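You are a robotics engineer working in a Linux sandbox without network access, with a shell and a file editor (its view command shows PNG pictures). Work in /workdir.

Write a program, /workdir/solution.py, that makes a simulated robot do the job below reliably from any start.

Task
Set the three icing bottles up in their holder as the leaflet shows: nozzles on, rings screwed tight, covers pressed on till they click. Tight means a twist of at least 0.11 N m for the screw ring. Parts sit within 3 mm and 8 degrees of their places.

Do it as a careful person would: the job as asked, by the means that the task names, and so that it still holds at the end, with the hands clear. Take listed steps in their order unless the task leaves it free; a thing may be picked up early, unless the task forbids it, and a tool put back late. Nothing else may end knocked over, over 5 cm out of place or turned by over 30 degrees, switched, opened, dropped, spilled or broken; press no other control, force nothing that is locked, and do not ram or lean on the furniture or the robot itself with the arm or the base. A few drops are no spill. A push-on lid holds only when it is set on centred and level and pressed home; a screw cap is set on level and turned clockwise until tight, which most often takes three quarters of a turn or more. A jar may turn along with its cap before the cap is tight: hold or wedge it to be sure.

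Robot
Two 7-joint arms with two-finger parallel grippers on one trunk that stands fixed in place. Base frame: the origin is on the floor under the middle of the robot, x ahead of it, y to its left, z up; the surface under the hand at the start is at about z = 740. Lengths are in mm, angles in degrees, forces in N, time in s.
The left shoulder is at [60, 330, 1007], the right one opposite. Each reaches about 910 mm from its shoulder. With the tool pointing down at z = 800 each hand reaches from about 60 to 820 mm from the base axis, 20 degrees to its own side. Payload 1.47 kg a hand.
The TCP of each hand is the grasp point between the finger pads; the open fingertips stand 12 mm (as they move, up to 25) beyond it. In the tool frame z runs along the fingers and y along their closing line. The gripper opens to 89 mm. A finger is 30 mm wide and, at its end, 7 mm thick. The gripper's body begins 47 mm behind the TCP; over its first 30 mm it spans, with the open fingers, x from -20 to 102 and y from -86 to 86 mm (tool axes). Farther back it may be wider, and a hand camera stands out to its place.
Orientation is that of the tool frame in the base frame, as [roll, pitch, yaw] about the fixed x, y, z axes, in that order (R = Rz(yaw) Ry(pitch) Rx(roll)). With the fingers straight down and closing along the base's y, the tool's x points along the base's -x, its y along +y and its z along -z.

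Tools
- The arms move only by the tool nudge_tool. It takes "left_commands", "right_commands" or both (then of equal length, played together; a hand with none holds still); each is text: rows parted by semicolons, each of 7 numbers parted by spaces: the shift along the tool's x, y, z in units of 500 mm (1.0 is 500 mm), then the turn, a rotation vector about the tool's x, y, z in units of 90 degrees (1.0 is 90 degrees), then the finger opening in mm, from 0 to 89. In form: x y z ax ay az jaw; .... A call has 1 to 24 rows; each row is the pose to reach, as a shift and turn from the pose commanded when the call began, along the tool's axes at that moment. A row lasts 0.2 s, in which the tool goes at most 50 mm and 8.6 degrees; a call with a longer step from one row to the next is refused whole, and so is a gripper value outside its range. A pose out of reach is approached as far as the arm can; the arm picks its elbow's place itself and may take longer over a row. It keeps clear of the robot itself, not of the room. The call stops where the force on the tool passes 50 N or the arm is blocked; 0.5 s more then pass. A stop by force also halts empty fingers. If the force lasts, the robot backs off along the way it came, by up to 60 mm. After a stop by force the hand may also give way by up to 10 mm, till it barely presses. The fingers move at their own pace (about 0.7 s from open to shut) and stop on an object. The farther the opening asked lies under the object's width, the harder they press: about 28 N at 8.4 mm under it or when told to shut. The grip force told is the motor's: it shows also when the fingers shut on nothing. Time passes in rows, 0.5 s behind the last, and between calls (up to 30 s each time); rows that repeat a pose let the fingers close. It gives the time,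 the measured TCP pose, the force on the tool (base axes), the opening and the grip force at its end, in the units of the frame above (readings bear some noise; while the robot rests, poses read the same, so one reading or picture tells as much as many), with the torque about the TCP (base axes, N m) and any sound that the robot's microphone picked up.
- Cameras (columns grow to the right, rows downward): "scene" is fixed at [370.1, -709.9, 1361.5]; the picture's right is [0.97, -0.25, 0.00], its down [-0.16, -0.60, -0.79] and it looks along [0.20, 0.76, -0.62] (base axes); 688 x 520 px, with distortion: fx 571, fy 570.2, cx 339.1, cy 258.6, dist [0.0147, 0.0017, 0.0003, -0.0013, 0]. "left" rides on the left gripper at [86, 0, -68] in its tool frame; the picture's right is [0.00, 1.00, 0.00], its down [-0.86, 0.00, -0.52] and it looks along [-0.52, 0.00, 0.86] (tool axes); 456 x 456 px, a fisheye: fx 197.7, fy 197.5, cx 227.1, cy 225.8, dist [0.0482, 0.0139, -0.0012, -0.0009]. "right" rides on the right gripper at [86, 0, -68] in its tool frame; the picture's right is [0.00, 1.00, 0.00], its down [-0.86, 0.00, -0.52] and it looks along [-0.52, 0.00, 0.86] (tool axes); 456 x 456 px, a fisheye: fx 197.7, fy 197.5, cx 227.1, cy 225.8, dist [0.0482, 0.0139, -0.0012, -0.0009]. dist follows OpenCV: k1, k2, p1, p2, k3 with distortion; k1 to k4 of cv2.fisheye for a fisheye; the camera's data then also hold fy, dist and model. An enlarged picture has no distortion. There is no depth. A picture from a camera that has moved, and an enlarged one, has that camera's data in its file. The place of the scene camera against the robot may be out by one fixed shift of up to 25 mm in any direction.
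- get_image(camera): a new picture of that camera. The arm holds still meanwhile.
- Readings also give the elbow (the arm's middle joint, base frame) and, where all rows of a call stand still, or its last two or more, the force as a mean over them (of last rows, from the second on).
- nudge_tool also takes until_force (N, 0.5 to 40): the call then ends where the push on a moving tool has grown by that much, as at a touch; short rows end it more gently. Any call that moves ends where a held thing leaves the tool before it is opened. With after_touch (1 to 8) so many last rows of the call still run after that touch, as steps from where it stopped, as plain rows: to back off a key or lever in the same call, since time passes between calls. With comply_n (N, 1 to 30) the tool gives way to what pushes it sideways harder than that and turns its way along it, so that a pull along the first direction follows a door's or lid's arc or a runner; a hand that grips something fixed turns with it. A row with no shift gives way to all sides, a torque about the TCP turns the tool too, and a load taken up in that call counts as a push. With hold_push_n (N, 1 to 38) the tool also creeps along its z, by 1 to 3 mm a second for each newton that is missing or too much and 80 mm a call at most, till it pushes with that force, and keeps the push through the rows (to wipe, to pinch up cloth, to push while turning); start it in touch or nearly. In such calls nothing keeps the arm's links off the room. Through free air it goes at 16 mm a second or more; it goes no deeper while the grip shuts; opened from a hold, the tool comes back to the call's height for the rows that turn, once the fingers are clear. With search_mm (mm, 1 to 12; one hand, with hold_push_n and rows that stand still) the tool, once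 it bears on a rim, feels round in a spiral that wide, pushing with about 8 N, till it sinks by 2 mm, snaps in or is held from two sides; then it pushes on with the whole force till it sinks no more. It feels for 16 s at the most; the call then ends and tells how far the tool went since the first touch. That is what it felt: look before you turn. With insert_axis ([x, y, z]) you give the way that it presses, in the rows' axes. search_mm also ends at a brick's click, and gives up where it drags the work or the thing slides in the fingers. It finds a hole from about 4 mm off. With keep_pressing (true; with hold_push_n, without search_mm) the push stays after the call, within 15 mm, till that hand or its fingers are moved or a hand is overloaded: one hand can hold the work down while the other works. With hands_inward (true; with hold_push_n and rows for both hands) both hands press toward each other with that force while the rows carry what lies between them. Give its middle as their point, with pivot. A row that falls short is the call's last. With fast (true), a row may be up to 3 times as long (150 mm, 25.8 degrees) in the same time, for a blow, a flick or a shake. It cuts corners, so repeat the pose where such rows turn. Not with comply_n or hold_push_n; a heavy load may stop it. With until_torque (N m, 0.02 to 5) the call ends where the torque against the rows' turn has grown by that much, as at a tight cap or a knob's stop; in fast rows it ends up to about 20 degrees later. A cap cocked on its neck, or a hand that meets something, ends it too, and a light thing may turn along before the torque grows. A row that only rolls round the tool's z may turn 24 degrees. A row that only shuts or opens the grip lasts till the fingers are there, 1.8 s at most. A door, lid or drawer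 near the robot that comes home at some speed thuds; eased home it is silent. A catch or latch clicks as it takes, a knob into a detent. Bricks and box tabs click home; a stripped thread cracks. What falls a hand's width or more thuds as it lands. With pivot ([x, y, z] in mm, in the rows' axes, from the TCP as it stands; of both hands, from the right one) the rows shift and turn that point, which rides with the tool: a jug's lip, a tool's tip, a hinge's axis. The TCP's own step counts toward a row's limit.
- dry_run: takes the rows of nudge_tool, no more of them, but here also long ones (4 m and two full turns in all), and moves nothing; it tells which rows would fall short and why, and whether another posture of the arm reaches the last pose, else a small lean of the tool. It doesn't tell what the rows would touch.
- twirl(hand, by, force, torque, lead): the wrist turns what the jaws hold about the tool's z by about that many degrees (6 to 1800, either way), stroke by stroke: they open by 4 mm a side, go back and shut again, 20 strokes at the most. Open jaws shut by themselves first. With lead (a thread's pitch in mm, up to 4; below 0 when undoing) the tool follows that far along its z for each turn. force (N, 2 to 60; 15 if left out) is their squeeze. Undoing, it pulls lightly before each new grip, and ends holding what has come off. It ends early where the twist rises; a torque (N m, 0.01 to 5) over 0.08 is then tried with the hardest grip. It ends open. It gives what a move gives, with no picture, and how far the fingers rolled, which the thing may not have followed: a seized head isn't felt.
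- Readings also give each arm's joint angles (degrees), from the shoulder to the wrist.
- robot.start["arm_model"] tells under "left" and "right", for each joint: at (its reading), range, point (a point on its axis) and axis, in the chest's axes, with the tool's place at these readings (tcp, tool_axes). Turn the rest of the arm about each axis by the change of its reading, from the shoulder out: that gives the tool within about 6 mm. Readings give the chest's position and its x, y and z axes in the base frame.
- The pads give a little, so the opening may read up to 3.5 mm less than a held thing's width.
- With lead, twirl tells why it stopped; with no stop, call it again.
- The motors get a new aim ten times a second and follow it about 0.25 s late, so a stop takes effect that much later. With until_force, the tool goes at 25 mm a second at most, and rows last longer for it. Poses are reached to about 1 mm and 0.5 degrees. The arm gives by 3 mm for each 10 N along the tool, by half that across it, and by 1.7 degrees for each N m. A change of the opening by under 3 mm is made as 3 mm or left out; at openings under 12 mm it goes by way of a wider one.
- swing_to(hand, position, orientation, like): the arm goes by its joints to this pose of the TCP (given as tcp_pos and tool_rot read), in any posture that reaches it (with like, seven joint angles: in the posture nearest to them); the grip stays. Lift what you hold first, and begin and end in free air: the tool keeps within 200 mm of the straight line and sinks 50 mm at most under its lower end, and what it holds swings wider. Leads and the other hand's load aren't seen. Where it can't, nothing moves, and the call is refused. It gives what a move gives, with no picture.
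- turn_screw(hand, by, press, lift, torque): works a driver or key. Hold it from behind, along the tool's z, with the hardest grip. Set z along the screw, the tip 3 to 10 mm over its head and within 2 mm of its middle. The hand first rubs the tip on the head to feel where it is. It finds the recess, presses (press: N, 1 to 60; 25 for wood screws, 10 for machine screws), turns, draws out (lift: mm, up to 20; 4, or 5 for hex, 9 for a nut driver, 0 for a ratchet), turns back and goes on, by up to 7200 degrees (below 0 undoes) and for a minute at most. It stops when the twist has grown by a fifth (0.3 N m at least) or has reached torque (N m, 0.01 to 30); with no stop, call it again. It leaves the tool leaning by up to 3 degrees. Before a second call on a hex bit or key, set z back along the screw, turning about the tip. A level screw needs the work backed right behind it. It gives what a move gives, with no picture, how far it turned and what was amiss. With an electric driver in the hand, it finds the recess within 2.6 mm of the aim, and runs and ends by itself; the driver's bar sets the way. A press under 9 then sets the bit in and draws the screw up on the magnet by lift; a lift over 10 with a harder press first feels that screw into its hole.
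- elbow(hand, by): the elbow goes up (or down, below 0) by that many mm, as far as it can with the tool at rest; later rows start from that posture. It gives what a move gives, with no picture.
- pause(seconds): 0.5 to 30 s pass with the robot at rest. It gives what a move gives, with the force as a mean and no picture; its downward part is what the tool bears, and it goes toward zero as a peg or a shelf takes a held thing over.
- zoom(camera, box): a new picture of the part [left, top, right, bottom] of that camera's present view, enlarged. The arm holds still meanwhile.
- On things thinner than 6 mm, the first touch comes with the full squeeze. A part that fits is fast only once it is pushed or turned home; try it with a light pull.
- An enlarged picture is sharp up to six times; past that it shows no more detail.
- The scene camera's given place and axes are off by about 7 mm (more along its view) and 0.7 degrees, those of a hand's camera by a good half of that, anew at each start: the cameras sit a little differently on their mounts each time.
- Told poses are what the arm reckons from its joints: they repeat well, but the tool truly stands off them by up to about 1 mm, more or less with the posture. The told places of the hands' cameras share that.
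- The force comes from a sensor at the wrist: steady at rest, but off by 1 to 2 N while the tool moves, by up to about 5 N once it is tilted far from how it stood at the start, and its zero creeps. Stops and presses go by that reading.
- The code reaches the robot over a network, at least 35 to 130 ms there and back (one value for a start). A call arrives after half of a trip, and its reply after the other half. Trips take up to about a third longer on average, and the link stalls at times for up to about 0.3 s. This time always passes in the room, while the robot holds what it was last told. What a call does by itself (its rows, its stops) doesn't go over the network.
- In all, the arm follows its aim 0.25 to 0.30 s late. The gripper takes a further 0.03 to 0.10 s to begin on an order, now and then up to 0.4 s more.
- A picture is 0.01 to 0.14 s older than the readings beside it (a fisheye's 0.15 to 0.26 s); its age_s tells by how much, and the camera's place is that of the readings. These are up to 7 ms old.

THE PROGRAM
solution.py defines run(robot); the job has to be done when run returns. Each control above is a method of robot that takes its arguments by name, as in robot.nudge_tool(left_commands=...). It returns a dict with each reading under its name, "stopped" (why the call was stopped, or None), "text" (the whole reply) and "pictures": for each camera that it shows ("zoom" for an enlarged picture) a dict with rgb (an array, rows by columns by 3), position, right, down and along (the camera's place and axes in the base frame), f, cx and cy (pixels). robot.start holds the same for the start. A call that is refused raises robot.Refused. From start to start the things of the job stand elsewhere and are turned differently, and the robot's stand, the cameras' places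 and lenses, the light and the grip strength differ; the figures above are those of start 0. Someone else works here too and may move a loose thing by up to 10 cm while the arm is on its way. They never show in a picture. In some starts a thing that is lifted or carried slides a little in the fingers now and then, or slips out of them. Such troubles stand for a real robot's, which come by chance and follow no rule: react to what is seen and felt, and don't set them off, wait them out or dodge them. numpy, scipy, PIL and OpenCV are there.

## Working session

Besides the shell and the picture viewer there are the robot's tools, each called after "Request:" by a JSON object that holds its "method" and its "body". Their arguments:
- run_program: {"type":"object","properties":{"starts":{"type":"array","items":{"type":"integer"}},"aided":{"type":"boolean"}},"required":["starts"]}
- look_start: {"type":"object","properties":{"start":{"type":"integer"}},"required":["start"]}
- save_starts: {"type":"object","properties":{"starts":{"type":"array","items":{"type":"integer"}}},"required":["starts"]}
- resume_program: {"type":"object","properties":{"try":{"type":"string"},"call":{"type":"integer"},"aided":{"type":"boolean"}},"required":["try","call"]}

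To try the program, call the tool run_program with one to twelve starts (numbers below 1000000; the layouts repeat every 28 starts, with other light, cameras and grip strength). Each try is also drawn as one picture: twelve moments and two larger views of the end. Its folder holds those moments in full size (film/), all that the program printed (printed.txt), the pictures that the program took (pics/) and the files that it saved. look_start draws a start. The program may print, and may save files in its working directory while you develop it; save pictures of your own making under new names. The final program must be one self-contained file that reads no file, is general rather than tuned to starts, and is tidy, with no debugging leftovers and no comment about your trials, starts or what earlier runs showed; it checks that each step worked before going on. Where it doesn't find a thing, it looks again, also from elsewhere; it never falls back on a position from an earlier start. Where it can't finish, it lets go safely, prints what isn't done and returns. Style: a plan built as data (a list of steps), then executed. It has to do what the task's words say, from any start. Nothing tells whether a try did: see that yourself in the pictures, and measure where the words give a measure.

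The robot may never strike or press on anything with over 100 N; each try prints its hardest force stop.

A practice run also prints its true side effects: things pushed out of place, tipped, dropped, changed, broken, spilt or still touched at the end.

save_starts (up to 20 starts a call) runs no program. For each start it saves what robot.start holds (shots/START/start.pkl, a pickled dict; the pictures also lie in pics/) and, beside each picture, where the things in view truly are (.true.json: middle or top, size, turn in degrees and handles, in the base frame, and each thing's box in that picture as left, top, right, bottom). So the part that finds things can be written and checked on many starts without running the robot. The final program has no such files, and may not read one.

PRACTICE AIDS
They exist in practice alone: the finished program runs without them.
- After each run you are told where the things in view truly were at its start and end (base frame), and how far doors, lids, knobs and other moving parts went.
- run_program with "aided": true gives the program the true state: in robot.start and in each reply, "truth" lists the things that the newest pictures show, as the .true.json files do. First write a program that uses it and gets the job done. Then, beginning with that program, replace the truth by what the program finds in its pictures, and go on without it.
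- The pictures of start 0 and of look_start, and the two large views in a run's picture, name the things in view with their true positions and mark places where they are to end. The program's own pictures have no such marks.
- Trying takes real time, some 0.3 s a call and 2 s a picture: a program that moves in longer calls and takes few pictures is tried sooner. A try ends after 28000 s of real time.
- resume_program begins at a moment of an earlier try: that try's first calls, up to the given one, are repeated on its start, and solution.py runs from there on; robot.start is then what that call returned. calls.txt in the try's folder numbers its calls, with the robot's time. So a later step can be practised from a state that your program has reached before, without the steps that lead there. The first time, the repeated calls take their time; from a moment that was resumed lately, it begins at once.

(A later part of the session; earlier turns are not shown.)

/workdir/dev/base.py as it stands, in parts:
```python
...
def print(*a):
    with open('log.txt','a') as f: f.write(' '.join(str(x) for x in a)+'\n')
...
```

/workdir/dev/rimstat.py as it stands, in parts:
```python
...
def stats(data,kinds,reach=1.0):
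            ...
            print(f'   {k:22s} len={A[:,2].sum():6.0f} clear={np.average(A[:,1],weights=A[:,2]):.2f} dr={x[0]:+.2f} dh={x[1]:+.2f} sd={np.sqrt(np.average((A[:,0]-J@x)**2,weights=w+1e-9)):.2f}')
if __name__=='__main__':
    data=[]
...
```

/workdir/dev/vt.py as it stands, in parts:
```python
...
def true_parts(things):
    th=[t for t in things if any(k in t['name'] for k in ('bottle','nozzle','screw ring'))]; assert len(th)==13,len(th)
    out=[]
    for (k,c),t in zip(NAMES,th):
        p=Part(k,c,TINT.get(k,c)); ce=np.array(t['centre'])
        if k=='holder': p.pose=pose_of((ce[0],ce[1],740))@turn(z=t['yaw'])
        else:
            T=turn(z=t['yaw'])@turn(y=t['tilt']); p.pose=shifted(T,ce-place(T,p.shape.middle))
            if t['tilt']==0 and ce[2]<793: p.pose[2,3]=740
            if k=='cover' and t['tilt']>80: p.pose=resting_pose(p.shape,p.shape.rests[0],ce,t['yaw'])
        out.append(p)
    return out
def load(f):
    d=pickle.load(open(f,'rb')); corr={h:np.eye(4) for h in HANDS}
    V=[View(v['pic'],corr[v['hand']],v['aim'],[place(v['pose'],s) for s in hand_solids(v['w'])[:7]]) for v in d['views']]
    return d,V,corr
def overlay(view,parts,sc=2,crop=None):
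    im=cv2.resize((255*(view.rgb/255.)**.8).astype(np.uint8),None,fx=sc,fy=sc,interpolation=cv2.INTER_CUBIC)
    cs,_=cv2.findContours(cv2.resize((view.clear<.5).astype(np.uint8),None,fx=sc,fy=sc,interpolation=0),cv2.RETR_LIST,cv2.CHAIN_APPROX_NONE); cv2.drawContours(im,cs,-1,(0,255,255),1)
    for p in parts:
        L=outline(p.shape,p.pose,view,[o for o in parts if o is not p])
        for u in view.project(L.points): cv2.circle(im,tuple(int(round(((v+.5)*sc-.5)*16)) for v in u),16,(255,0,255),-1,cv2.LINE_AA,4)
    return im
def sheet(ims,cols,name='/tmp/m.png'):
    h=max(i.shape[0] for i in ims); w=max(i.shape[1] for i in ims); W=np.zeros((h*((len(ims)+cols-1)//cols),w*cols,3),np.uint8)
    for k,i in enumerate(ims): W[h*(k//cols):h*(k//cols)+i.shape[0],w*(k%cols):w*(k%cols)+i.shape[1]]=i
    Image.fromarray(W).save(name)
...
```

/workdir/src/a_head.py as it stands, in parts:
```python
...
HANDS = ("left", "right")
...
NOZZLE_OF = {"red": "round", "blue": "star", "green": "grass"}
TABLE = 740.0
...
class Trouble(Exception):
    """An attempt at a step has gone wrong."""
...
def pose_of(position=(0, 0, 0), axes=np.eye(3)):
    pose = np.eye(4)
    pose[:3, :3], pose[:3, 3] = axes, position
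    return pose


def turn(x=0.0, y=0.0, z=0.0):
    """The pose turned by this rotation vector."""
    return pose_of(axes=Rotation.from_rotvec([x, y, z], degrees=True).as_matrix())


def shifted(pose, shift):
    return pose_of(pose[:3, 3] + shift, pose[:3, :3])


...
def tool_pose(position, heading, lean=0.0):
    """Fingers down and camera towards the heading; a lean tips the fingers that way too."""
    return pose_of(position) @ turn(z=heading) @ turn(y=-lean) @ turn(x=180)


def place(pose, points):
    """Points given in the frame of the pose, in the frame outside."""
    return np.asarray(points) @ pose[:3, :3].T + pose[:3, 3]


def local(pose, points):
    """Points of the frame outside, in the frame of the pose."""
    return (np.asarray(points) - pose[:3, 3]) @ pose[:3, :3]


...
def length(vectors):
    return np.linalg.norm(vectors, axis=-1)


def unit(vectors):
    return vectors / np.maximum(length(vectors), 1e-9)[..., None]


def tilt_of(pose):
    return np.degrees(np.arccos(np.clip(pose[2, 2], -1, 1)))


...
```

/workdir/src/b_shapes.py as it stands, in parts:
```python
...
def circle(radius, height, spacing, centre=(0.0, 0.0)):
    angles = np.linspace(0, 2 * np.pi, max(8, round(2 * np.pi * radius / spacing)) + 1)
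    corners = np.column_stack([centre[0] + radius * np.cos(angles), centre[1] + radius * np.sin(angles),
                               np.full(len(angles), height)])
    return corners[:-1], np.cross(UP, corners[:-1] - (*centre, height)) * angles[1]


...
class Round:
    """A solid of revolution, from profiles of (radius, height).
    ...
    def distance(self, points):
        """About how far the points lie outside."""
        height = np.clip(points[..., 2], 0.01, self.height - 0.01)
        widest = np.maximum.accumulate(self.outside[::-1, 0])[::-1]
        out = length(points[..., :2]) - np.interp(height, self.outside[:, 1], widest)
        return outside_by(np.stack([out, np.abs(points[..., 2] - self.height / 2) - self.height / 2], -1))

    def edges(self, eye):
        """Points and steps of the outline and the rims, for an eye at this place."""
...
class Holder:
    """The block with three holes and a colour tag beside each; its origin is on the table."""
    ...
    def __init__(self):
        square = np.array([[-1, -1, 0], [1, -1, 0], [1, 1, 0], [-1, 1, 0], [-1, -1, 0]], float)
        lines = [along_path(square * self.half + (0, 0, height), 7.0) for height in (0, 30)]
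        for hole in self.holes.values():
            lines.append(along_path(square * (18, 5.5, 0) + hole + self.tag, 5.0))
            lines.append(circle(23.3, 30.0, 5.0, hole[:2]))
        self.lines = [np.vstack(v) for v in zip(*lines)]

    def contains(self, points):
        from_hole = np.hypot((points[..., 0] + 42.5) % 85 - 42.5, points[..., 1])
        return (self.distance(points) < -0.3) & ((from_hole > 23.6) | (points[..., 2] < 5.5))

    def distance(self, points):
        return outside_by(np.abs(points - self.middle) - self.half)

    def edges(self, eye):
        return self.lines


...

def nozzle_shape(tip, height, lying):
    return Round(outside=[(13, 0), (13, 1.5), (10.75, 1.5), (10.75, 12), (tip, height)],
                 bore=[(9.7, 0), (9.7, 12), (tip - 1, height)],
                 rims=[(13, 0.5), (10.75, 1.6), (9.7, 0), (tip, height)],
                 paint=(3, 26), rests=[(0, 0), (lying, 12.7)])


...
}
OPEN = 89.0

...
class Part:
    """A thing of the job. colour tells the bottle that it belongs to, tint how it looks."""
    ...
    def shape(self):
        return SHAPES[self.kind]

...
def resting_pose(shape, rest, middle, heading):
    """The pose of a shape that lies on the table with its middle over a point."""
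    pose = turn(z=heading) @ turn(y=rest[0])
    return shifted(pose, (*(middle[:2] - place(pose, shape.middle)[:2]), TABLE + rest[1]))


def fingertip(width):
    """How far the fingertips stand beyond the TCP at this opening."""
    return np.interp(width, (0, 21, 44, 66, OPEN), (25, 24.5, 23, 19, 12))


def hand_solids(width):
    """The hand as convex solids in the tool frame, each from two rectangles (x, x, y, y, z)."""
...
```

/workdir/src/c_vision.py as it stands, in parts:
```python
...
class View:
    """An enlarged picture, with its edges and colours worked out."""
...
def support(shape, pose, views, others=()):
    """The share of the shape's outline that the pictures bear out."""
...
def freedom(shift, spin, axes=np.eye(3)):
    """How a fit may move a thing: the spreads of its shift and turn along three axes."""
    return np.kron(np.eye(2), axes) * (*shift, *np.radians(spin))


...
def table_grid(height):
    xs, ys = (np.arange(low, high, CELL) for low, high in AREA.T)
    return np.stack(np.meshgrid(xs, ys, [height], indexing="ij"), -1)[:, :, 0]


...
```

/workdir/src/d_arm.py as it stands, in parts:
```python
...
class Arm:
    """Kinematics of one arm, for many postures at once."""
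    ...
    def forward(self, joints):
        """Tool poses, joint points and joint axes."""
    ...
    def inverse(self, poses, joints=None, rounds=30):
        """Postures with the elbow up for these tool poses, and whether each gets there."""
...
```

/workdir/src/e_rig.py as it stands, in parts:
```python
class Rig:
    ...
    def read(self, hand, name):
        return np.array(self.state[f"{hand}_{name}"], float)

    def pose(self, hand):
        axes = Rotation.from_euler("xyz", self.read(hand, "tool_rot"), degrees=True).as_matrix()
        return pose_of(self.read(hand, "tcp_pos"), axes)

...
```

```bash
cd /workdir; python - <<'E'
f='src/b_shapes.py'; s=open(f).read()
s=s.replace("for height in (0, 30)]","for height in (0.8, 29.3)]").replace("circle(23.3, 30.0, 5.0","circle(22.8, 29.4, 5.0").replace("(from_hole > 23.6)","(from_hole > 23.1)")
a=s.index('def nozzle_shape'); b=s.index('OPEN = 89')
s=s[:a]+'''def nozzle_shape(tip, rims, lying):
    return Round(outside=[(13, 0), (13, 1.2), (10.75, 1.2), (10.75, 12), tip], bore=[(9.7, 0), (8, 8)],
                 rims=[(13, 0.5), (9.7, 0), *rims], paint=(3, 26), rests=[(0, 0), (lying, 12.7)])


SHAPES = {
    "holder": Holder(),
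    "bottle": Round(outside=[(19.5, 0), (21.8, 2.5), (21.9, 68), (15.7, 74.3), (13.5, 74.3), (13.5, 91.3),
                             (8, 92), (8, 97), (5.7, 102)],
                    bore=[(0, -2), (0, -1)],
                    rims=[(19.5, 0), (21.8, 2.5), (21.8, 64), (22, 68), (15.7, 74.3), (13.4, 91.3), (4.4, 102.2)],
                    paint=(28, 60), rests=[(0, 0), (90, 22)]),
    "round": nozzle_shape((2.6, 36), [(10.75, 1.5), (1.8, 36)], 104),
    "star": nozzle_shape((4.6, 37), [(10.75, 1.5)], 103),
    "grass": nozzle_shape((6.7, 32.5), [(6.7, 32.5)], 101),
    "ring": Round(outside=[(19, 0), (19, 18.8), (13.5, 18.8), (13.5, 24.2), (12.7, 25)],
                  bore=[(14.2, 0), (14.2, 16), (11.5, 16), (11.5, 25)],
                  rims=[(19, 0.5), (19, 18.8), (13.5, 24.2), (11.5, 25), (14.2, 0.5), (11.6, 16)],
                  paint=(2, 18), rests=[(0, 0), (90, 19), (180, 25)]),
    "cover": Round(outside=[(16.3, 0), (16.8, 9), (13.9, 40.3), (11.8, 42)],
                   bore=[(14.8, 0), (13.7, 7), (11, 39)],
                   rims=[(16.3, 0), (14.8, 0), (13.9, 40.3), (11.8, 42)],
                   paint=(3, 38), rests=[(96, 17.6), (0, 0), (180, 42)]),
}
'''+s[b:]
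open(f,'w').write(s)
E
cat > /tmp/t4.py <<'E'
sys_path=__import__('sys').path.insert(0,'/workdir/dev')
from vt import *
from rimstat import stats
def ld(f,h='right'):
    z,st=pickle.load(open(f+'.pkl','rb')); T=pose_of(st[h+'_tcp_pos'],Rotation.from_euler('xyz',st[h+'_tool_rot'],degrees=True).as_matrix())
    return z,T,st[h+'_grip_width']
ims=[]; data=[]
def own(f,kind,rel,side=False):
    z,T,w=ld(f); p=Part(kind,'green','green',T@rel)
    v=View(z,np.eye(4),p.middle,[] if side else [place(T,s) for s in hand_solids(w)[:7]])
    fit([p],[freedom((4,4,4),(1,4,0),T[:3,:3])],[v],(9,5,2,1,.5,.3,.3))
    rel=np.linalg.inv(T)@p.pose; print(f[5:],np.round(rel[:3,3],1),np.round(np.degrees(rel[:3,2]),1),round(support(p.shape,p.pose,[v]),2))
    ims.append(overlay(v,[p],1.1)); data.append(([p],[v]))
dn=lambda h: pose_of((0,0,h))@turn(x=180)
own('runs/007_start0/bottle_own','bottle',dn(72)); own('runs/007_start0/nozzle_own','round',dn(32)); own('runs/007_start0/nozzle_side','round',dn(32),1)
own('runs/007_start0/ring_own','ring',dn(28)); own('runs/007_start0/ring_own2','ring',dn(28));own('runs/007_start0/ring_side','ring',dn(28),1)
c=pose_of((0,0,12))@turn(y=84)@pose_of((0,0,-21))
own('runs/012_start0/cover_own','cover',c); own('runs/012_start0/cover_own2','cover',c); own('runs/012_start0/cover_side','cover',c,1)
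sheet(ims,3); stats(data,['bottle','round','ring','cover'],.7)
E
python /tmp/t4.py
```

```text
007_start0/bottle_own [-0.3  2.5 72.4] [  0.2  -0.1 -57.3] 0.63
007_start0/nozzle_own [-0.4  1.6 32.7] [ -0.2  -0.4 -57.3] 0.5
007_start0/nozzle_side [-5.1  0.7 31.9] [  0.2  -0.6 -57.3] 0.5
007_start0/ring_own [ 0.3  1.5 28.2] [  1.   -0.2 -57.3] 0.56
007_start0/ring_own2 [ 1.3  2.  27. ] [ -0.6  -0.  -57.3] 0.55
007_start0/ring_side [-0.7  1.  27. ] [ -0.1  -0.4 -57.3] 0.5
012_start0/cover_own [-19.    0.8   8.5] [56.7 -0.1  8.1] 0.52
012_start0/cover_own2 [-18.5   0.1   8. ] [56.8 -0.   7.2] 0.51
012_start0/cover_side [-18.8   0.5   7.7] [56.7  0.   7.9] 0.48
bottle
   rim h0002.5 r21.80     len=    58 clear=0.77 dr=+0.08 dh=+0.22 sd=0.03
   rim h0064.0 r21.80     len=    35 clear=0.92 dr=+0.14 dh=+0.08 sd=0.03
   rim h0068.0 r22.00     len=    33 clear=0.71 dr=-0.05 dh=+0.15 sd=0.03
   wall h000              len=     5 clear=0.50 dr=+0.06 dh=-0.00 sd=0.05
   wall h008              len=     8 clear=0.57 dr=-0.02 dh=+0.00 sd=0.04
   wall h016              len=    11 clear=0.71 dr=-0.03 dh=+0.00 sd=0.05
   wall h024              len=     9 clear=0.67 dr=-0.02 dh=+0.00 sd=0.54
   wall h032              len=     6 clear=0.80 dr=-0.02 dh=+0.00 sd=0.06
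   wall h040              len=     5 clear=0.77 dr=-0.05 dh=+0.00 sd=0.04
   wall h048              len=     5 clear=0.35 dr=-0.10 dh=+0.00 sd=0.12
round
   rim h0000.5 r13.00     len=    46 clear=0.71 dr=+0.06 dh=+0.10 sd=0.36
   rim h0001.5 r10.75     len=    46 clear=0.68 dr=-0.11 dh=-0.11 sd=0.20
   rim h0036.0 r1.80      len=    13 clear=0.56 dr=+0.17 dh=+0.18 sd=0.16
   wall h000              len=    20 clear=0.37 dr=+0.15 dh=+0.00 sd=0.24
   wall h008              len=    16 clear=0.73 dr=-0.12 dh=+0.56 sd=0.32
   wall h016              len=    21 clear=0.84 dr=+0.03 dh=+0.01 sd=0.08
   wall h024              len=    25 clear=0.93 dr=-0.01 dh=-0.00 sd=0.07
   wall h032              len=    18 clear=0.87 dr=+0.02 dh=+0.01 sd=0.03
ring
   rim h0000.5 r14.20     len=    12 clear=0.81 dr=+0.80 dh=-0.49 sd=0.47
   rim h0000.5 r19.00     len=   122 clear=0.77 dr=+0.01 dh=-0.07 sd=0.14
   rim h0016.0 r11.60     len=    52 clear=0.31 dr=-0.06 dh=-0.35 sd=0.07
   rim h0018.8 r19.00     len=   126 clear=0.62 dr=-0.31 dh=+0.31 sd=0.17
   rim h0024.2 r13.50     len=   154 clear=0.78 dr=+0.21 dh=-0.04 sd=0.28
   rim h0025.0 r11.50     len=   120 clear=0.84 dr=-0.08 dh=-0.01 sd=0.14
   wall h000              len=    20 clear=0.58 dr=-0.09 dh=-0.00 sd=0.19
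   wall h008              len=    19 clear=0.66 dr=-0.40 dh=+0.00 sd=0.28
   wall h016              len=    24 clear=0.80 dr=-0.09 dh=-0.00 sd=0.29
   wall h024              len=     5 clear=0.81 dr=-0.03 dh=-0.03 sd=0.23
cover
   rim h-000.0 r14.80     len=     6 clear=0.91 dr=-0.00 dh=-0.23 sd=0.01
   rim h-000.0 r16.30     len=    59 clear=0.74 dr=+0.00 dh=+0.03 sd=0.07
   rim h0000.0 r14.80     len=     3 clear=0.92 dr=-0.00 dh=-0.26 sd=0.00
   rim h0000.0 r16.30     len=    46 clear=0.74 dr=+0.18 dh=+0.14 sd=0.12
   rim h0040.3 r13.90     len=   110 clear=0.68 dr=+0.05 dh=-0.09 sd=0.16
   rim h0042.0 r11.80     len=   127 clear=0.66 dr=-0.01 dh=+0.10 sd=0.16
   wall h000              len=    20 clear=0.48 dr=-0.43 dh=+0.02 sd=0.29
   wall h008              len=    15 clear=0.47 dr=+0.05 dh=+0.00 sd=0.06
   wall h016              len=    14 clear=0.55 dr=+0.10 dh=+0.01 sd=0.11
   wall h024              len=    19 clear=0.37 dr=+0.07 dh=+0.01 sd=0.36
   wall h032              len=    14 clear=0.58 dr=-0.35 dh=-0.03 sd=0.25
   wall h040              len=    12 clear=0.66 dr=-0.08 dh=-0.10 sd=0.22
```

View /tmp/m.png

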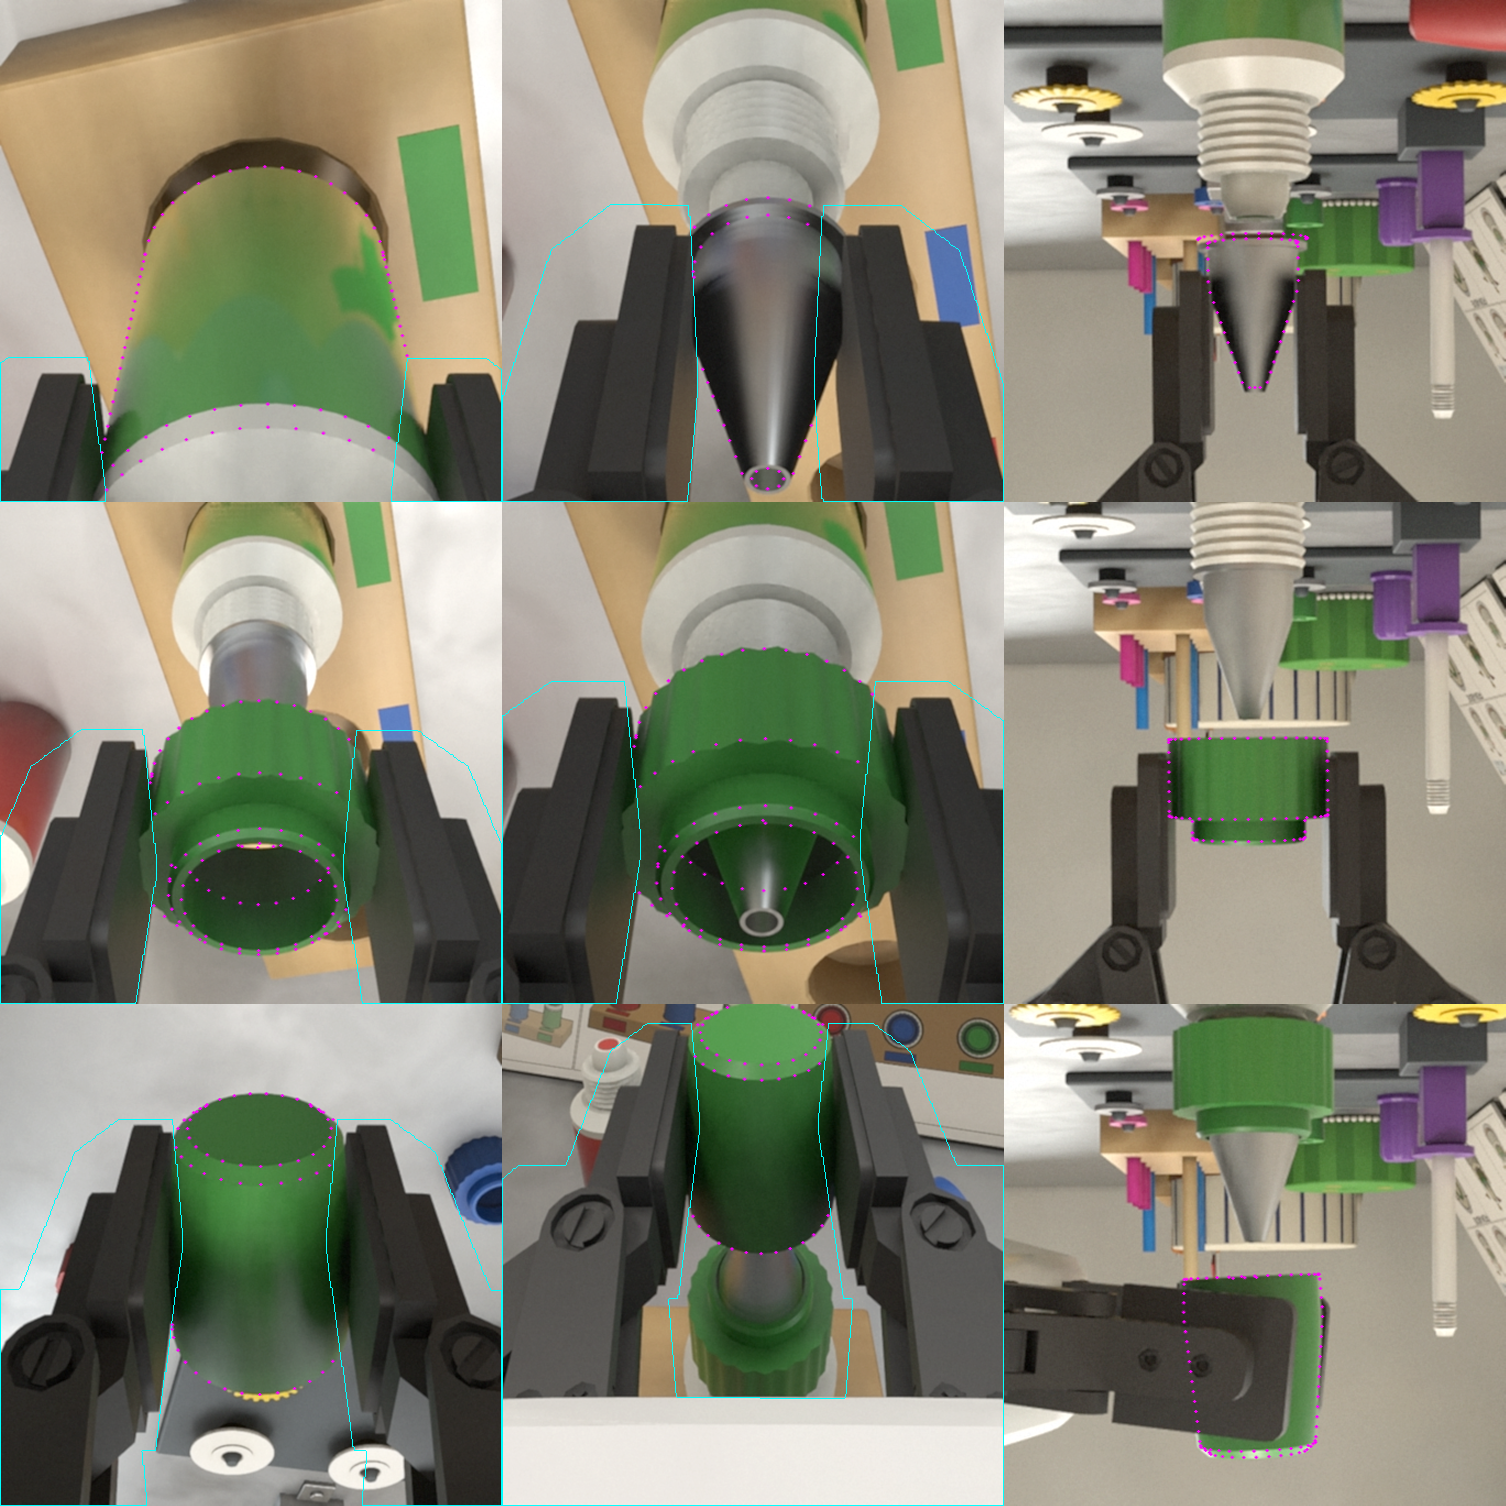

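```bash
cd /workdir; python - <<'E'
f='src/b_shapes.py'; s=open(f).read()
s=s.replace('''outside=[(19, 0), (19, 18.8), (13.5, 18.8), (13.5, 24.2), (12.7, 25)],
                  bore=[(14.2, 0), (14.2, 16), (11.5, 16), (11.5, 25)],
                  rims=[(19, 0.5), (19, 18.8), (13.5, 24.2), (11.5, 25), (14.2, 0.5), (11.6, 16)],''','''outside=[(18.9, 0), (18.9, 19), (13.6, 19), (13.6, 24.2), (12.8, 25)],
                  bore=[(14.4, 0), (14.4, 16), (11.5, 16), (11.5, 25)],
                  rims=[(18.9, 0.4), (18.8, 19), (13.6, 24.2), (11.5, 25), (14.6, 0.4), (11.6, 16)],''')
s=s.replace("(16.3, 0)","(16.4, 0)")
s+='''
def hand_points(width):
    """Points spread through the hand, and which of them belong to the fingertips."""
    clouds = []
    for index, solid in enumerate(hand_solids(width)):
        counts = 2 + (np.ptp(solid.reshape(-1, 3), axis=0) / (12 if index < 6 else 26)).astype(int)
        shares = [np.linspace((1, 0), (0, 1), count) for count in counts]
        clouds.append(np.einsum("ia,jb,kc,cabd->ijkd", *shares, solid.reshape(2, 2, 2, 3)).reshape(-1, 3))
    points = np.vstack(clouds)
    return points, points[:, 2] > fingertip(width) - 30

'''
open(f,'w').write(s)
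E
cat > src/d_plan.py <<'E'

# ---------------------------------------------------------------- choosing grips and ways

@dataclass(frozen=True)
class Hold:
    """Where a part is gripped: its width there, and the heights on it that the fingertips reach
    when they come from its top (foot) or from its base (head)."""

    width: float
    foot: float
    head: float = 0.0

    @property
    def opening(self):
        return self.width + 14

    def grip(self, lean, beyond=None):
        """The tool's pose in the part's frame. beyond is how far the pads reach past its axis."""
        if beyond is None:
            beyond = np.interp(90 - abs(90 - abs(lean)), (0, 15, 30, 45, 60, 90), (15, 20, 23, 21, 19, 15))
        tool, side = tool_pose((0, 0, 0), 0, lean), (1 if lean >= 0 else -1)
        corners = place(tool, [(x, 0, fingertip(self.width)) for x in (-15, 15)])
        height = self.foot - corners[:, 2].min() if abs(lean) < 115 else self.head - corners[:, 2].max()
        return shifted(tool, (side * (beyond - (side * corners[:, 0]).max()), 0, height))


HOLDS = {"bottle": Hold(44, 44, 50), "ring": Hold(38, 4, 18), "cover": Hold(33.4, 4, 28),
         **{kind: Hold(21.5, 4, 20) for kind in NOZZLE_OF.values()}}
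COLLAR = Hold(27.3, 19.8)
SPINS = np.array([turn(z=angle) for angle in range(0, 360, 15)])
LINK_RADIUS = 55.0


@dataclass
class Stance:
    """A pose of the tool that an arm can take, with its posture and a cost."""

    hand: str
    pose: np.ndarray
    joints: np.ndarray
    cost: float


def park_pose(arm):
    return tool_pose((arm.shoulder[0] + 210, arm.shoulder[1] + 210 * arm.side, 1010), 45 * arm.side)


def from_above(poses):
    """Those tool poses that can take a thing off a table or put it there."""
    return poses[(poses[:, 2, 2] < -0.64) & (np.abs(poses[:, 2, 1]) < 0.3) & (poses[:, 2, 0] > -0.45)]


class Planner:
    """Rates poses of the hands among the things on the table."""

    def __init__(self, arms, things):
        self.arms, self.things = arms, things
        self.bounds = np.array([[np.inf, np.inf], [-np.inf, -np.inf]])

    def standing(self, without=None):
        return [thing for thing in self.things if thing.pose is not None and thing is not without]

    def note_bounds(self):
        """Widens the stretch of table that is known to bear nothing but the things of the job."""
        for thing in self.standing():
            points = place(thing.pose, thing.shape.edges(np.array([1.0, 0, 1e3]))[0])[:, :2]
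            self.bounds = np.array([np.minimum(self.bounds[0], points.min(0)),
                                    np.maximum(self.bounds[1], points.max(0))])

    def ceiling(self, without=None):
        """The height above which the way is free."""
        tops = [place(t.pose, 2 * t.shape.middle)[2] for t in self.standing(without)]
        return max([TABLE + 102, *tops]) + 12

    def gaps(self, hand, points, without):
        """How near each row of points comes to each thing, to the surroundings and to the other arm.
        Beyond the bounds, things are taken to rise as steeply as a leaning leaflet."""
        gaps = [thing.shape.distance(local(thing.pose, points)) for thing in self.standing(without)]
        x, y, z = np.moveaxis(points, -1, 0)
        beyond = np.maximum(x - self.bounds[1, 0], np.minimum(np.maximum(y - self.bounds[1, 1],
                                                                          self.bounds[0, 1] - y), x - 330))
        gaps.append(0.87 * (22 + 0.58 * (z - TABLE) - beyond))
        other = self.arms[HANDS[hand == "left"]]
        ends = other.shoulder[:2], park_pose(other)[:2, 3]
        share = np.clip((points[..., :2] - ends[0]) @ unit(ends[1] - ends[0]), 0, length(ends[1] - ends[0]))
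        gaps.append(length(points[..., :2] - ends[0] - share[..., None] * unit(ends[1] - ends[0])) - 130)
        gaps.append(length(points[..., :2] - self.arms[hand].shoulder[:2]) - 85)
        return np.array([gap.min(-1) for gap in gaps])

    def links(self, hand, joints):
        """Middles of balls that cover the wrist and the forearm."""
        tools, points, _ = self.arms[hand].forward(joints)
        wrist = [tools[:, :3, 3] - depth * tools[:, :3, 2] for depth in (185, 247)]
        forearm = [points[:, 5] + share * (points[:, 3] - points[:, 5]) for share in (0, 0.15, 0.3)]
        return np.stack(wrist + forearm, 1)

    def lifts(self, hand, poses, joints, hang, without):
        """How far each pose must rise for the arm, and what hangs below the TCP, to be above all."""
        corners = np.vstack(hand_solids(OPEN) + hand_solids(20)).reshape(-1, 3)
        lowest = np.minimum((poses[:, 2, :3] @ corners.T).min(1), -hang) + poses[:, 2, 3]
        lowest = np.minimum(lowest, self.links(hand, joints)[..., 2].min(1) - LINK_RADIUS)
        return np.maximum(self.ceiling(without) - lowest, 0)

    def rate(self, hand, poses, opening, hang=0.0, without=None):
        """The cost of each pose (infinite where it can't be had) and the posture for it."""
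        arm, costs, joints = self.arms[hand], np.full(len(poses), np.inf), np.zeros((len(poses), 7))
        cloud, tips = hand_points(opening)
        points = np.einsum("nij,pj->npi", poses[:, :3, :3], cloud) + poses[:, None, :3, 3]
        gaps = np.vstack([self.gaps(hand, points, without), points[:, ~tips, 2].min(1) - TABLE - 8])
        free = np.flatnonzero((gaps.min(0) > 2) & (points[:, tips, 2].min(1) > TABLE + 2.4))
        if not len(free):
            return costs, joints
        poses = poses[free]
        joints[free], reached = arm.inverse(poses)
        links = self.links(hand, joints[free])
        link_gaps = np.vstack([self.gaps(hand, links, without), links[..., 2].min(1) - TABLE]) - LINK_RADIUS
        raised = poses.copy()
        raised[:, 2, 3] += self.lifts(hand, poses, joints[free], hang, without)
        upper, reached_above = arm.inverse(raised, joints[free], 14)
        stretch = np.max([length(arm.forward(q)[1][:, 5] - arm.shoulder) for q in (joints[free], upper)], 0)
        cost = (8 * np.exp(-gaps[:, free] / 7).sum(0) + 8 * np.exp(-np.maximum(link_gaps, 0) / 20).sum(0)
                + 8 * np.exp((stretch - arm.span) / 18) + (joints[free, 6] / 130) ** 4 + (joints[free, 4] / 110) ** 4
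                + (np.minimum(joints[free, 5] - 20, 0) / 45) ** 2 + (np.maximum(joints[free, 5] - 110, 0) / 30) ** 2
                + (np.maximum(joints[free, 3] - 145, 0) / 20) ** 2)
        sound = (reached & reached_above & (link_gaps.min(0) > 5) & (stretch < arm.span - 5)
                 & (np.abs(joints[free, 6]) < 162) & (np.abs(upper - joints[free]).max(1) < 70))
        costs[free[sound]] = cost[sound]
        return costs, joints

    def best(self, hand, poses, opening, hang=0.0, without=None, extra=0.0):
        """The cheapest of the poses; its cost is infinite if none will do."""
        if not len(poses):
            return Stance(hand, None, None, np.inf)
        costs, joints = self.rate(hand, poses, opening, hang, without)
        index = (costs + extra).argmin()
        return Stance(hand, poses[index], joints[index], (costs + extra)[index])

    def putting(self, hand, part, grip, goal):
        """How to put the gripped part at the goal; grip is the tool's pose in the part's frame."""
        poses = goal @ SPINS @ grip
        if goal[2, 3] < TABLE + 1 or tilt_of(goal) > 10:
            poses = from_above(poses)
        hang = max(poses[0, 2, 3] - min(goal[2, 3], TABLE if tilt_of(goal) > 10 else np.inf), 0) if len(poses) else 0
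        return self.best(hand, poses, HOLDS[part.kind].opening, hang, part)

    def transfer(self, part, goal):
        """The best way to take the part such that the same grip puts it at the goal."""
        hold, lying = HOLDS[part.kind], 20 < tilt_of(part.pose) < 160 or 20 < tilt_of(goal) < 160
        best = Stance(None, None, None, np.inf)
        for lean in range(-168, 181, 12):
            reaches = (15, 12, 9, 6) if lying else (None,)
            sets = [from_above(part.pose @ SPINS @ hold.grip(lean, beyond)) for beyond in reaches]
            poses = np.vstack(sets)
            if not len(poses) or (goal @ SPINS @ hold.grip(lean))[:, 2, 2].min() > 0.25:
                continue
            shallow = np.repeat([(15 - (beyond or 15)) ** 2 / 20 for beyond in reaches], [len(s) for s in sets])
            awkward = shallow + 8 * (1 + poses[:, 2, 2]) + 1.5 * np.abs(poses[:, 2, 0]) + 8 * np.abs(poses[:, 2, 1])
            for hand in HANDS:
                taking = self.best(hand, poses, hold.opening, poses[0, 2, 3] - TABLE, extra=awkward)
                if taking.cost < best.cost:
                    taking.cost += self.putting(hand, part, np.linalg.inv(part.pose) @ taking.pose, goal).cost
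                    best = min(best, taking, key=lambda stance: stance.cost)
        return best

    def free_spots(self, part, count):
        """Places in easy reach of both arms where there is most room on the table."""
        grid = table_grid(TABLE + 10)[::3, ::3].reshape(-1, 3)
        grid = grid[(grid[:, :2] > self.bounds[0] + 30).all(1) & (grid[:, :2] < self.bounds[1] - 30).all(1)]
        room = np.min([thing.shape.distance(local(thing.pose, grid)) for thing in self.standing(part)], 0)
        worth = np.minimum(room, part.shape.size + 55) - 0.12 * length(grid[:, :2] - (470, 0))
        worth[room < part.shape.size + 10] = -np.inf
        for _ in range(count):
            if np.isfinite(worth.max()):
                spot = grid[worth.argmax()]
                worth[length(grid - spot) < 90] = -np.inf
                yield spot

    def stopovers(self, part, spot, rests):
        for rest in rests:
            for heading in range(0, 360, 45) if rest[0] % 180 else [0]:
                yield resting_pose(part.shape, rest, spot, heading)

    def carry(self, part, goal):
        """How to take the part and where to put it next: the goal, or else a place on the table
        from which the goal is in easy reach."""
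        direct = self.transfer(part, goal)
        best, origin = (direct.cost, direct, goal), part.pose
        rests = [rest for rest in part.shape.rests if rest[0] <= tilt_of(origin) + 20 and rest[0] < 180]
        for spot in self.free_spots(part, 3):
            if best[0] < 30:
                break
            for stopover in self.stopovers(part, spot, rests):
                first = self.transfer(part, stopover)
                if first.cost + 10 < best[0]:
                    part.pose = stopover
                    total = first.cost + self.transfer(part, goal).cost
                    part.pose = origin
                    best = min(best, (total, first, stopover), key=lambda way: way[0])
        if not np.isfinite(best[0]):
            raise Trouble(f"no arm can bring the {part} to its place")
        return best[1:]

    def sweep(self, ring, hold):
        """The widest turn that a hand can give the ring: the stance it begins in, and its angle."""
        best, headings = (0, None), np.arange(360, -360, -10)
        upright = pose_of(ring.pose[:3, 3])
        for lean, hand in product((0, 15, 25, 35, 45), HANDS):
            poses = np.array([upright @ turn(z=heading) @ hold.grip(lean) for heading in headings[:36]])
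            costs, joints = self.rate(hand, poses, hold.opening, without=ring)
            for first in np.flatnonzero(np.isfinite(costs)):
                last = first
                while (last - first < 35 and np.isfinite(costs[(last + 1) % 36])
                       and np.abs(joints[(last + 1) % 36] - joints[last % 36]).max() < 25):
                    last += 1
                    arc = np.arange(first, last + 1) % 36
                    worth = min(last - first, 32 if lean == 0 else 10) / (costs[arc].max() + 10)
                    if worth > best[0] and last - first >= 3:
                        best = (worth, Stance(hand, poses[first], joints[first], costs[first]), 10 * (last - first))
        if not best[0]:
            raise Trouble(f"no arm can turn the {ring}")
        return best[1:]

E
cat > /tmp/p1.py <<'E'
sys_path=__import__('sys').path.insert(0,'/workdir/dev')
from vt import *
def layout(s):
    th={}
    L=[json.load(open(f))['things'] for f in glob.glob(f'/workdir/shots/{s}/pics/*.true.json')]
    L=[[t for t in l if any(k in t['name'] for k in ('bottle','nozzle','screw ring'))] for l in L]
    return true_parts(max(L,key=len))
SEAT={'bottle':0,'ring':85,'cover':97,'round':92,'star':92,'grass':92}
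def lean(p): return int(round(np.degrees(np.arctan2(p[2,0],-p[2,2]))))
def sim(s,P):
    st=pickle.load(open(f'shots/{s}/start.pkl','rb')); pl=Planner({h:Arm(h,st) for h in HANDS},P); pl.note_bounds(); o=[]; t=time.time()
    for kinds in (('bottle',),('round','star','grass'),('ring',),('cover',)):
        for p in P:
            if p.kind not in kinds: continue
            goal=pose_of(place(P[0].pose,Holder.holes[p.colour]+(0,0,SEAT[p.kind])))
            for leg in range(3):
                try: tk,to=pl.carry(p,goal)
                except Trouble as e: o.append(f'FAIL {p}'); break
                put=pl.putting(tk.hand,p,np.linalg.inv(p.pose)@tk.pose,to)
                o.append(f"{p.kind[0]}{tk.hand[0].upper()}{lean(tk.pose)}"+(f">{lean(put.pose)}/{put.joints[5]:.0f}" if p.kind=='cover' else '')+f":{tk.cost:.0f}"+('' if to is goal else '*')); p.pose=to
                if to is goal: break
            p.pose=goal
            if p.kind=='ring':
                try: stn,a=pl.sweep(p,HOLDS['ring']); o.append(f'[{stn.hand[0].upper()}{lean(stn.pose)},{a}]')
                except Trouble: o.append('FAILSWEEP')
                p.pose=shifted(goal,(0,0,-7.5))
    print(s,' '.join(o),f'{time.time()-t:.0f}s',flush=True)
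if __name__=='__main__':
  for s in map(int,sys.argv[1:]):
    try: P=layout(s)
    except AssertionError: print(s,'skip'); continue
    sim(s,P)
E
export OMP_NUM_THREADS=1; python /tmp/p1.py $(seq 0 13) > /tmp/a.txt 2>&1 & python /tmp/p1.py $(seq 14 27) > /tmp/b.txt 2>&1; wait; cat /tmp/a.txt /tmp/b.txt
```

```text
0 bR12:4 bL12:4 bR0:3 rL0:5 sR0:5 gR24:7 rR0:6 [L0,320] rR0:6 [R0,320] rR0:5 [R0,320] cR12>-84/85:9 cR12>-84/68:14 cL12>-84/74:9 19s
1 bR12:4 bR12:4 bL24:7 rL0:6 sL36:12 gR0:6 rR12:6 [R0,320] rR0:6 [R0,310] rR24:13 [R0,310] cR12>-84/78:10 cL12>-84/70:10 cR12>-84/68:15 20s
2 bL12:4 bL12:4 bL12:4 rL0:5 sL0:6 gL12:6 rL24:7 [L0,310] rL0:6 [R0,320] rR0:5 [R0,310] cL12>-84/71:13 cR12>-84/65:20 cR12>-84/71:11 19s
3 bL0:4 bR0:3 bR12:4 rL0:5 sL24:7 gL12:7 rL24:9 [L0,320] rR0:8 [R0,310] rR0:5 [R0,320] cR0>96/93:19 cL24>-72/62:10 cL-12>84/75:10 19s
4 bL0:3 bL12:4 bL24:5 rL12:8 sL-12:7 gR0:5 rL24:8 [L0,310] rR24:7 [L0,320] rR-12:8 [R0,310] cR0>96/81:12 cL12>-84/68:12 cL36>-60/50:12 19s
5 bL0:3 bR12:4 bL0:3 rL0:5 sR24:8 gL0:6 rR0:6 [L0,310] rR0:6 [L0,310] rR0:7 [R0,320] cL12>-84/96:10 cL12>12/17:5* cL-12>84/109:10 cR12>12/35:13* cL12>-84/98:10 48s
6 bL0:3 bL12:4 bR12:4 rL0:5 sR0:5 gL12:6 rL0:5 [L0,320] rL12:7 [R0,310] rR0:6 [R0,320] cR0>96/94:19 cR12>-84/73:12 cR12>12/27:5* cL12>-84/75:10 33s
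7 bL0:3 bL12:4 bL-12:5 rL0:6 sR24:7 gL12:6 rR12:6 [L0,310] rL0:6 [L0,320] rL24:7 [L0,310] cL12>-84/107:10 cL24>-72/109:10 cR-12>84/78:10 19s
8 bR12:4 bL24:6 bR12:5 rL24:8 sR-12:8 gR0:5 rR12:6 [R0,310] rL48:23 [R0,320] rR0:6 [R0,310] cR-12>84/76:10 cL12>-84/58:11 cL24>-72/47:11 20s
9 bR24:5 bL24:5 bL0:4 rR0:5 sL0:6 gL0:6 rR0:6 [L0,320] rR0:5 [L0,310] rR0:5 [R0,320] cR24>-72/92:10 cR0>96/90:17 cR12>-84/79:11 18s
10 bL24:5 bR12:4 bL12:4 rL24:7 sR12:5 gL24:8 rR12:6 [R0,320] rR12:8 [R0,310] rL24:12 [L0,310] cL12>-84/69:9 cL-12>84/68:11 cR12>12/19:17* cR-12>84/81:10 30s
11 bR24:5 bL12:4 bR0:4 rL12:6 sL0:6 gL12:6 rR24:10 [L0,320] rL12:8 [L0,310] rR0:7 [R0,310] cR-12>84/71:11 cL12>-84/69:10 cL12>-84/81:9 20s
12 bR0:4 bR0:3 bR12:5 rR0:5 sR0:5 gR12:6 rR0:5 [L0,320] rL24:7 [R0,320] rR12:6 [R0,320] cR12>-84/90:14 cL24>-72/62:11 cR24>-72/66:10 21s
13 bL0:3 bL0:3 bL-12:4 rL0:8 sL0:5 gL24:6 rR0:7 [L0,320] rR12:7 [L0,320] rL0:5 [L0,310] cR24>24/18:14* cL-12>84/90:10 cR12>-84/72:12 cR0>96/74:16 32s
14 bL24:5 bL0:4 bL12:5 rL0:5 sL0:5 gR12:5 rL0:6 [L0,320] rL12:6 [L0,310] rR0:6 [R0,310] cR12>-84/71:11 cR24>24/25:6* cL12>-84/68:10 cR24>24/-2:20* cL12>-84/79:10 48s
15 bL12:5 bL0:3 bL12:4 rL0:5 sL12:11 gL12:7 rL12:6 [L0,310] rL0:6 [L0,310] rL12:6 [R0,320] cR12>-84/71:10 cR12>-84/70:11 cR24>-72/57:11 19s
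16 bL12:4 bR12:4 bL36:8 rR24:7 sR0:7 gR0:5 rL24:22 [L0,310] rR-12:7 [R0,310] rR-12:13 [R0,310] cR12>-84/77:9 cR12>-84/66:13 cL-12>84/70:11 19s
17 bL0:3 bL12:4 bL12:5 rL0:5 sL0:5 gR24:8 rR36:11 [L0,310] rL12:13 [L0,310] rR12:7 [L0,320] cR12>-84/59:11 cR12>-84/70:11 cR0>96/82:19 17s
18 bR0:3 bL24:5 bL0:3 rR0:5 sL0:7 gL0:5 rL12:6 [R0,320] rR12:7 [L0,310] rL0:5 [L0,320] cR12>-84/92:10 cR12>-84/68:14 cR12>-84/77:9 19s
19 bL12:4 bL0:3 bL0:3 rL0:5 sL12:6 gL0:5 rR0:6 [L0,320] rL12:7 [R0,320] rR0:6 [L0,320] cL48>-48/81:16 cL12>-84/83:10 cL12>-84/122:11 18s
20 bL0:3 bR12:4 bL24:5 rL0:5 sR12:6 gR0:5 rR0:7 [L0,320] rL12:9 [R0,310] rR0:5 [R0,320] cR24>-72/73:10 cL12>-84/72:10 cL0>96/83:12 20s
21 bR0:3 bL0:3 bR12:4 rL0:5 sL0:5 gL0:6 rR0:5 [R0,320] rR0:6 [L0,320] rR0:6 [R0,310] cL12>-84/88:13 cR24>-72/64:12 cL12>-84/88:10 19s
22 bL0:4 bL12:5 bR12:4 rL0:5 sR24:11 gR0:5 rL12:6 [L0,310] rL24:15 [R0,310] rR0:6 [R0,320] cR0>96/89:16 cR12>-84/68:12 cL0>96/80:11 18s
23 bL0:3 bL12:4 bR0:3 rL0:5 sL0:5 gR0:5 rL12:7 [L0,320] rR12:7 [L0,310] rR12:9 [R0,320] cR-12>84/75:10 cL12>-84/72:11 cR12>12/12:21* cL12>-84/73:10 47s
24 bL12:4 bL0:4 bR0:3 rL0:6 sR12:7 gR0:5 rL0:5 [L0,310] rR0:6 [R0,320] rR0:7 [R0,310] cR-12>-12/40:20* cR12>-84/74:10 cR0>96/86:28 cL-12>84/74:10 34s
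25 bL0:4 bL0:3 bL12:4 rR12:5 sR0:6 gR0:5 rR12:7 [L0,310] rL0:10 [L0,320] rL12:6 [R0,310] cR12>-84/75:10 cR12>-84/67:25 cL-12>84/85:12 20s
26 bL0:3 bL12:5 bL36:9 rL24:6 sL12:6 gL36:10 rL12:7 [L0,310] rL12:7 [L25,100] rL36:9 [L35,90] cL-12>84/86:11 cR0>96/72:23 cL24>-72/50:13 20s
27 bL0:4 bL0:3 bL12:4 rL12:5 sL0:5 gL24:6 rR12:7 [R0,320] rR0:6 [L0,310] rR24:8 [L0,310] cR0>96/114:22 cR12>-84/72:12 cR-12>84/83:11 17s
```

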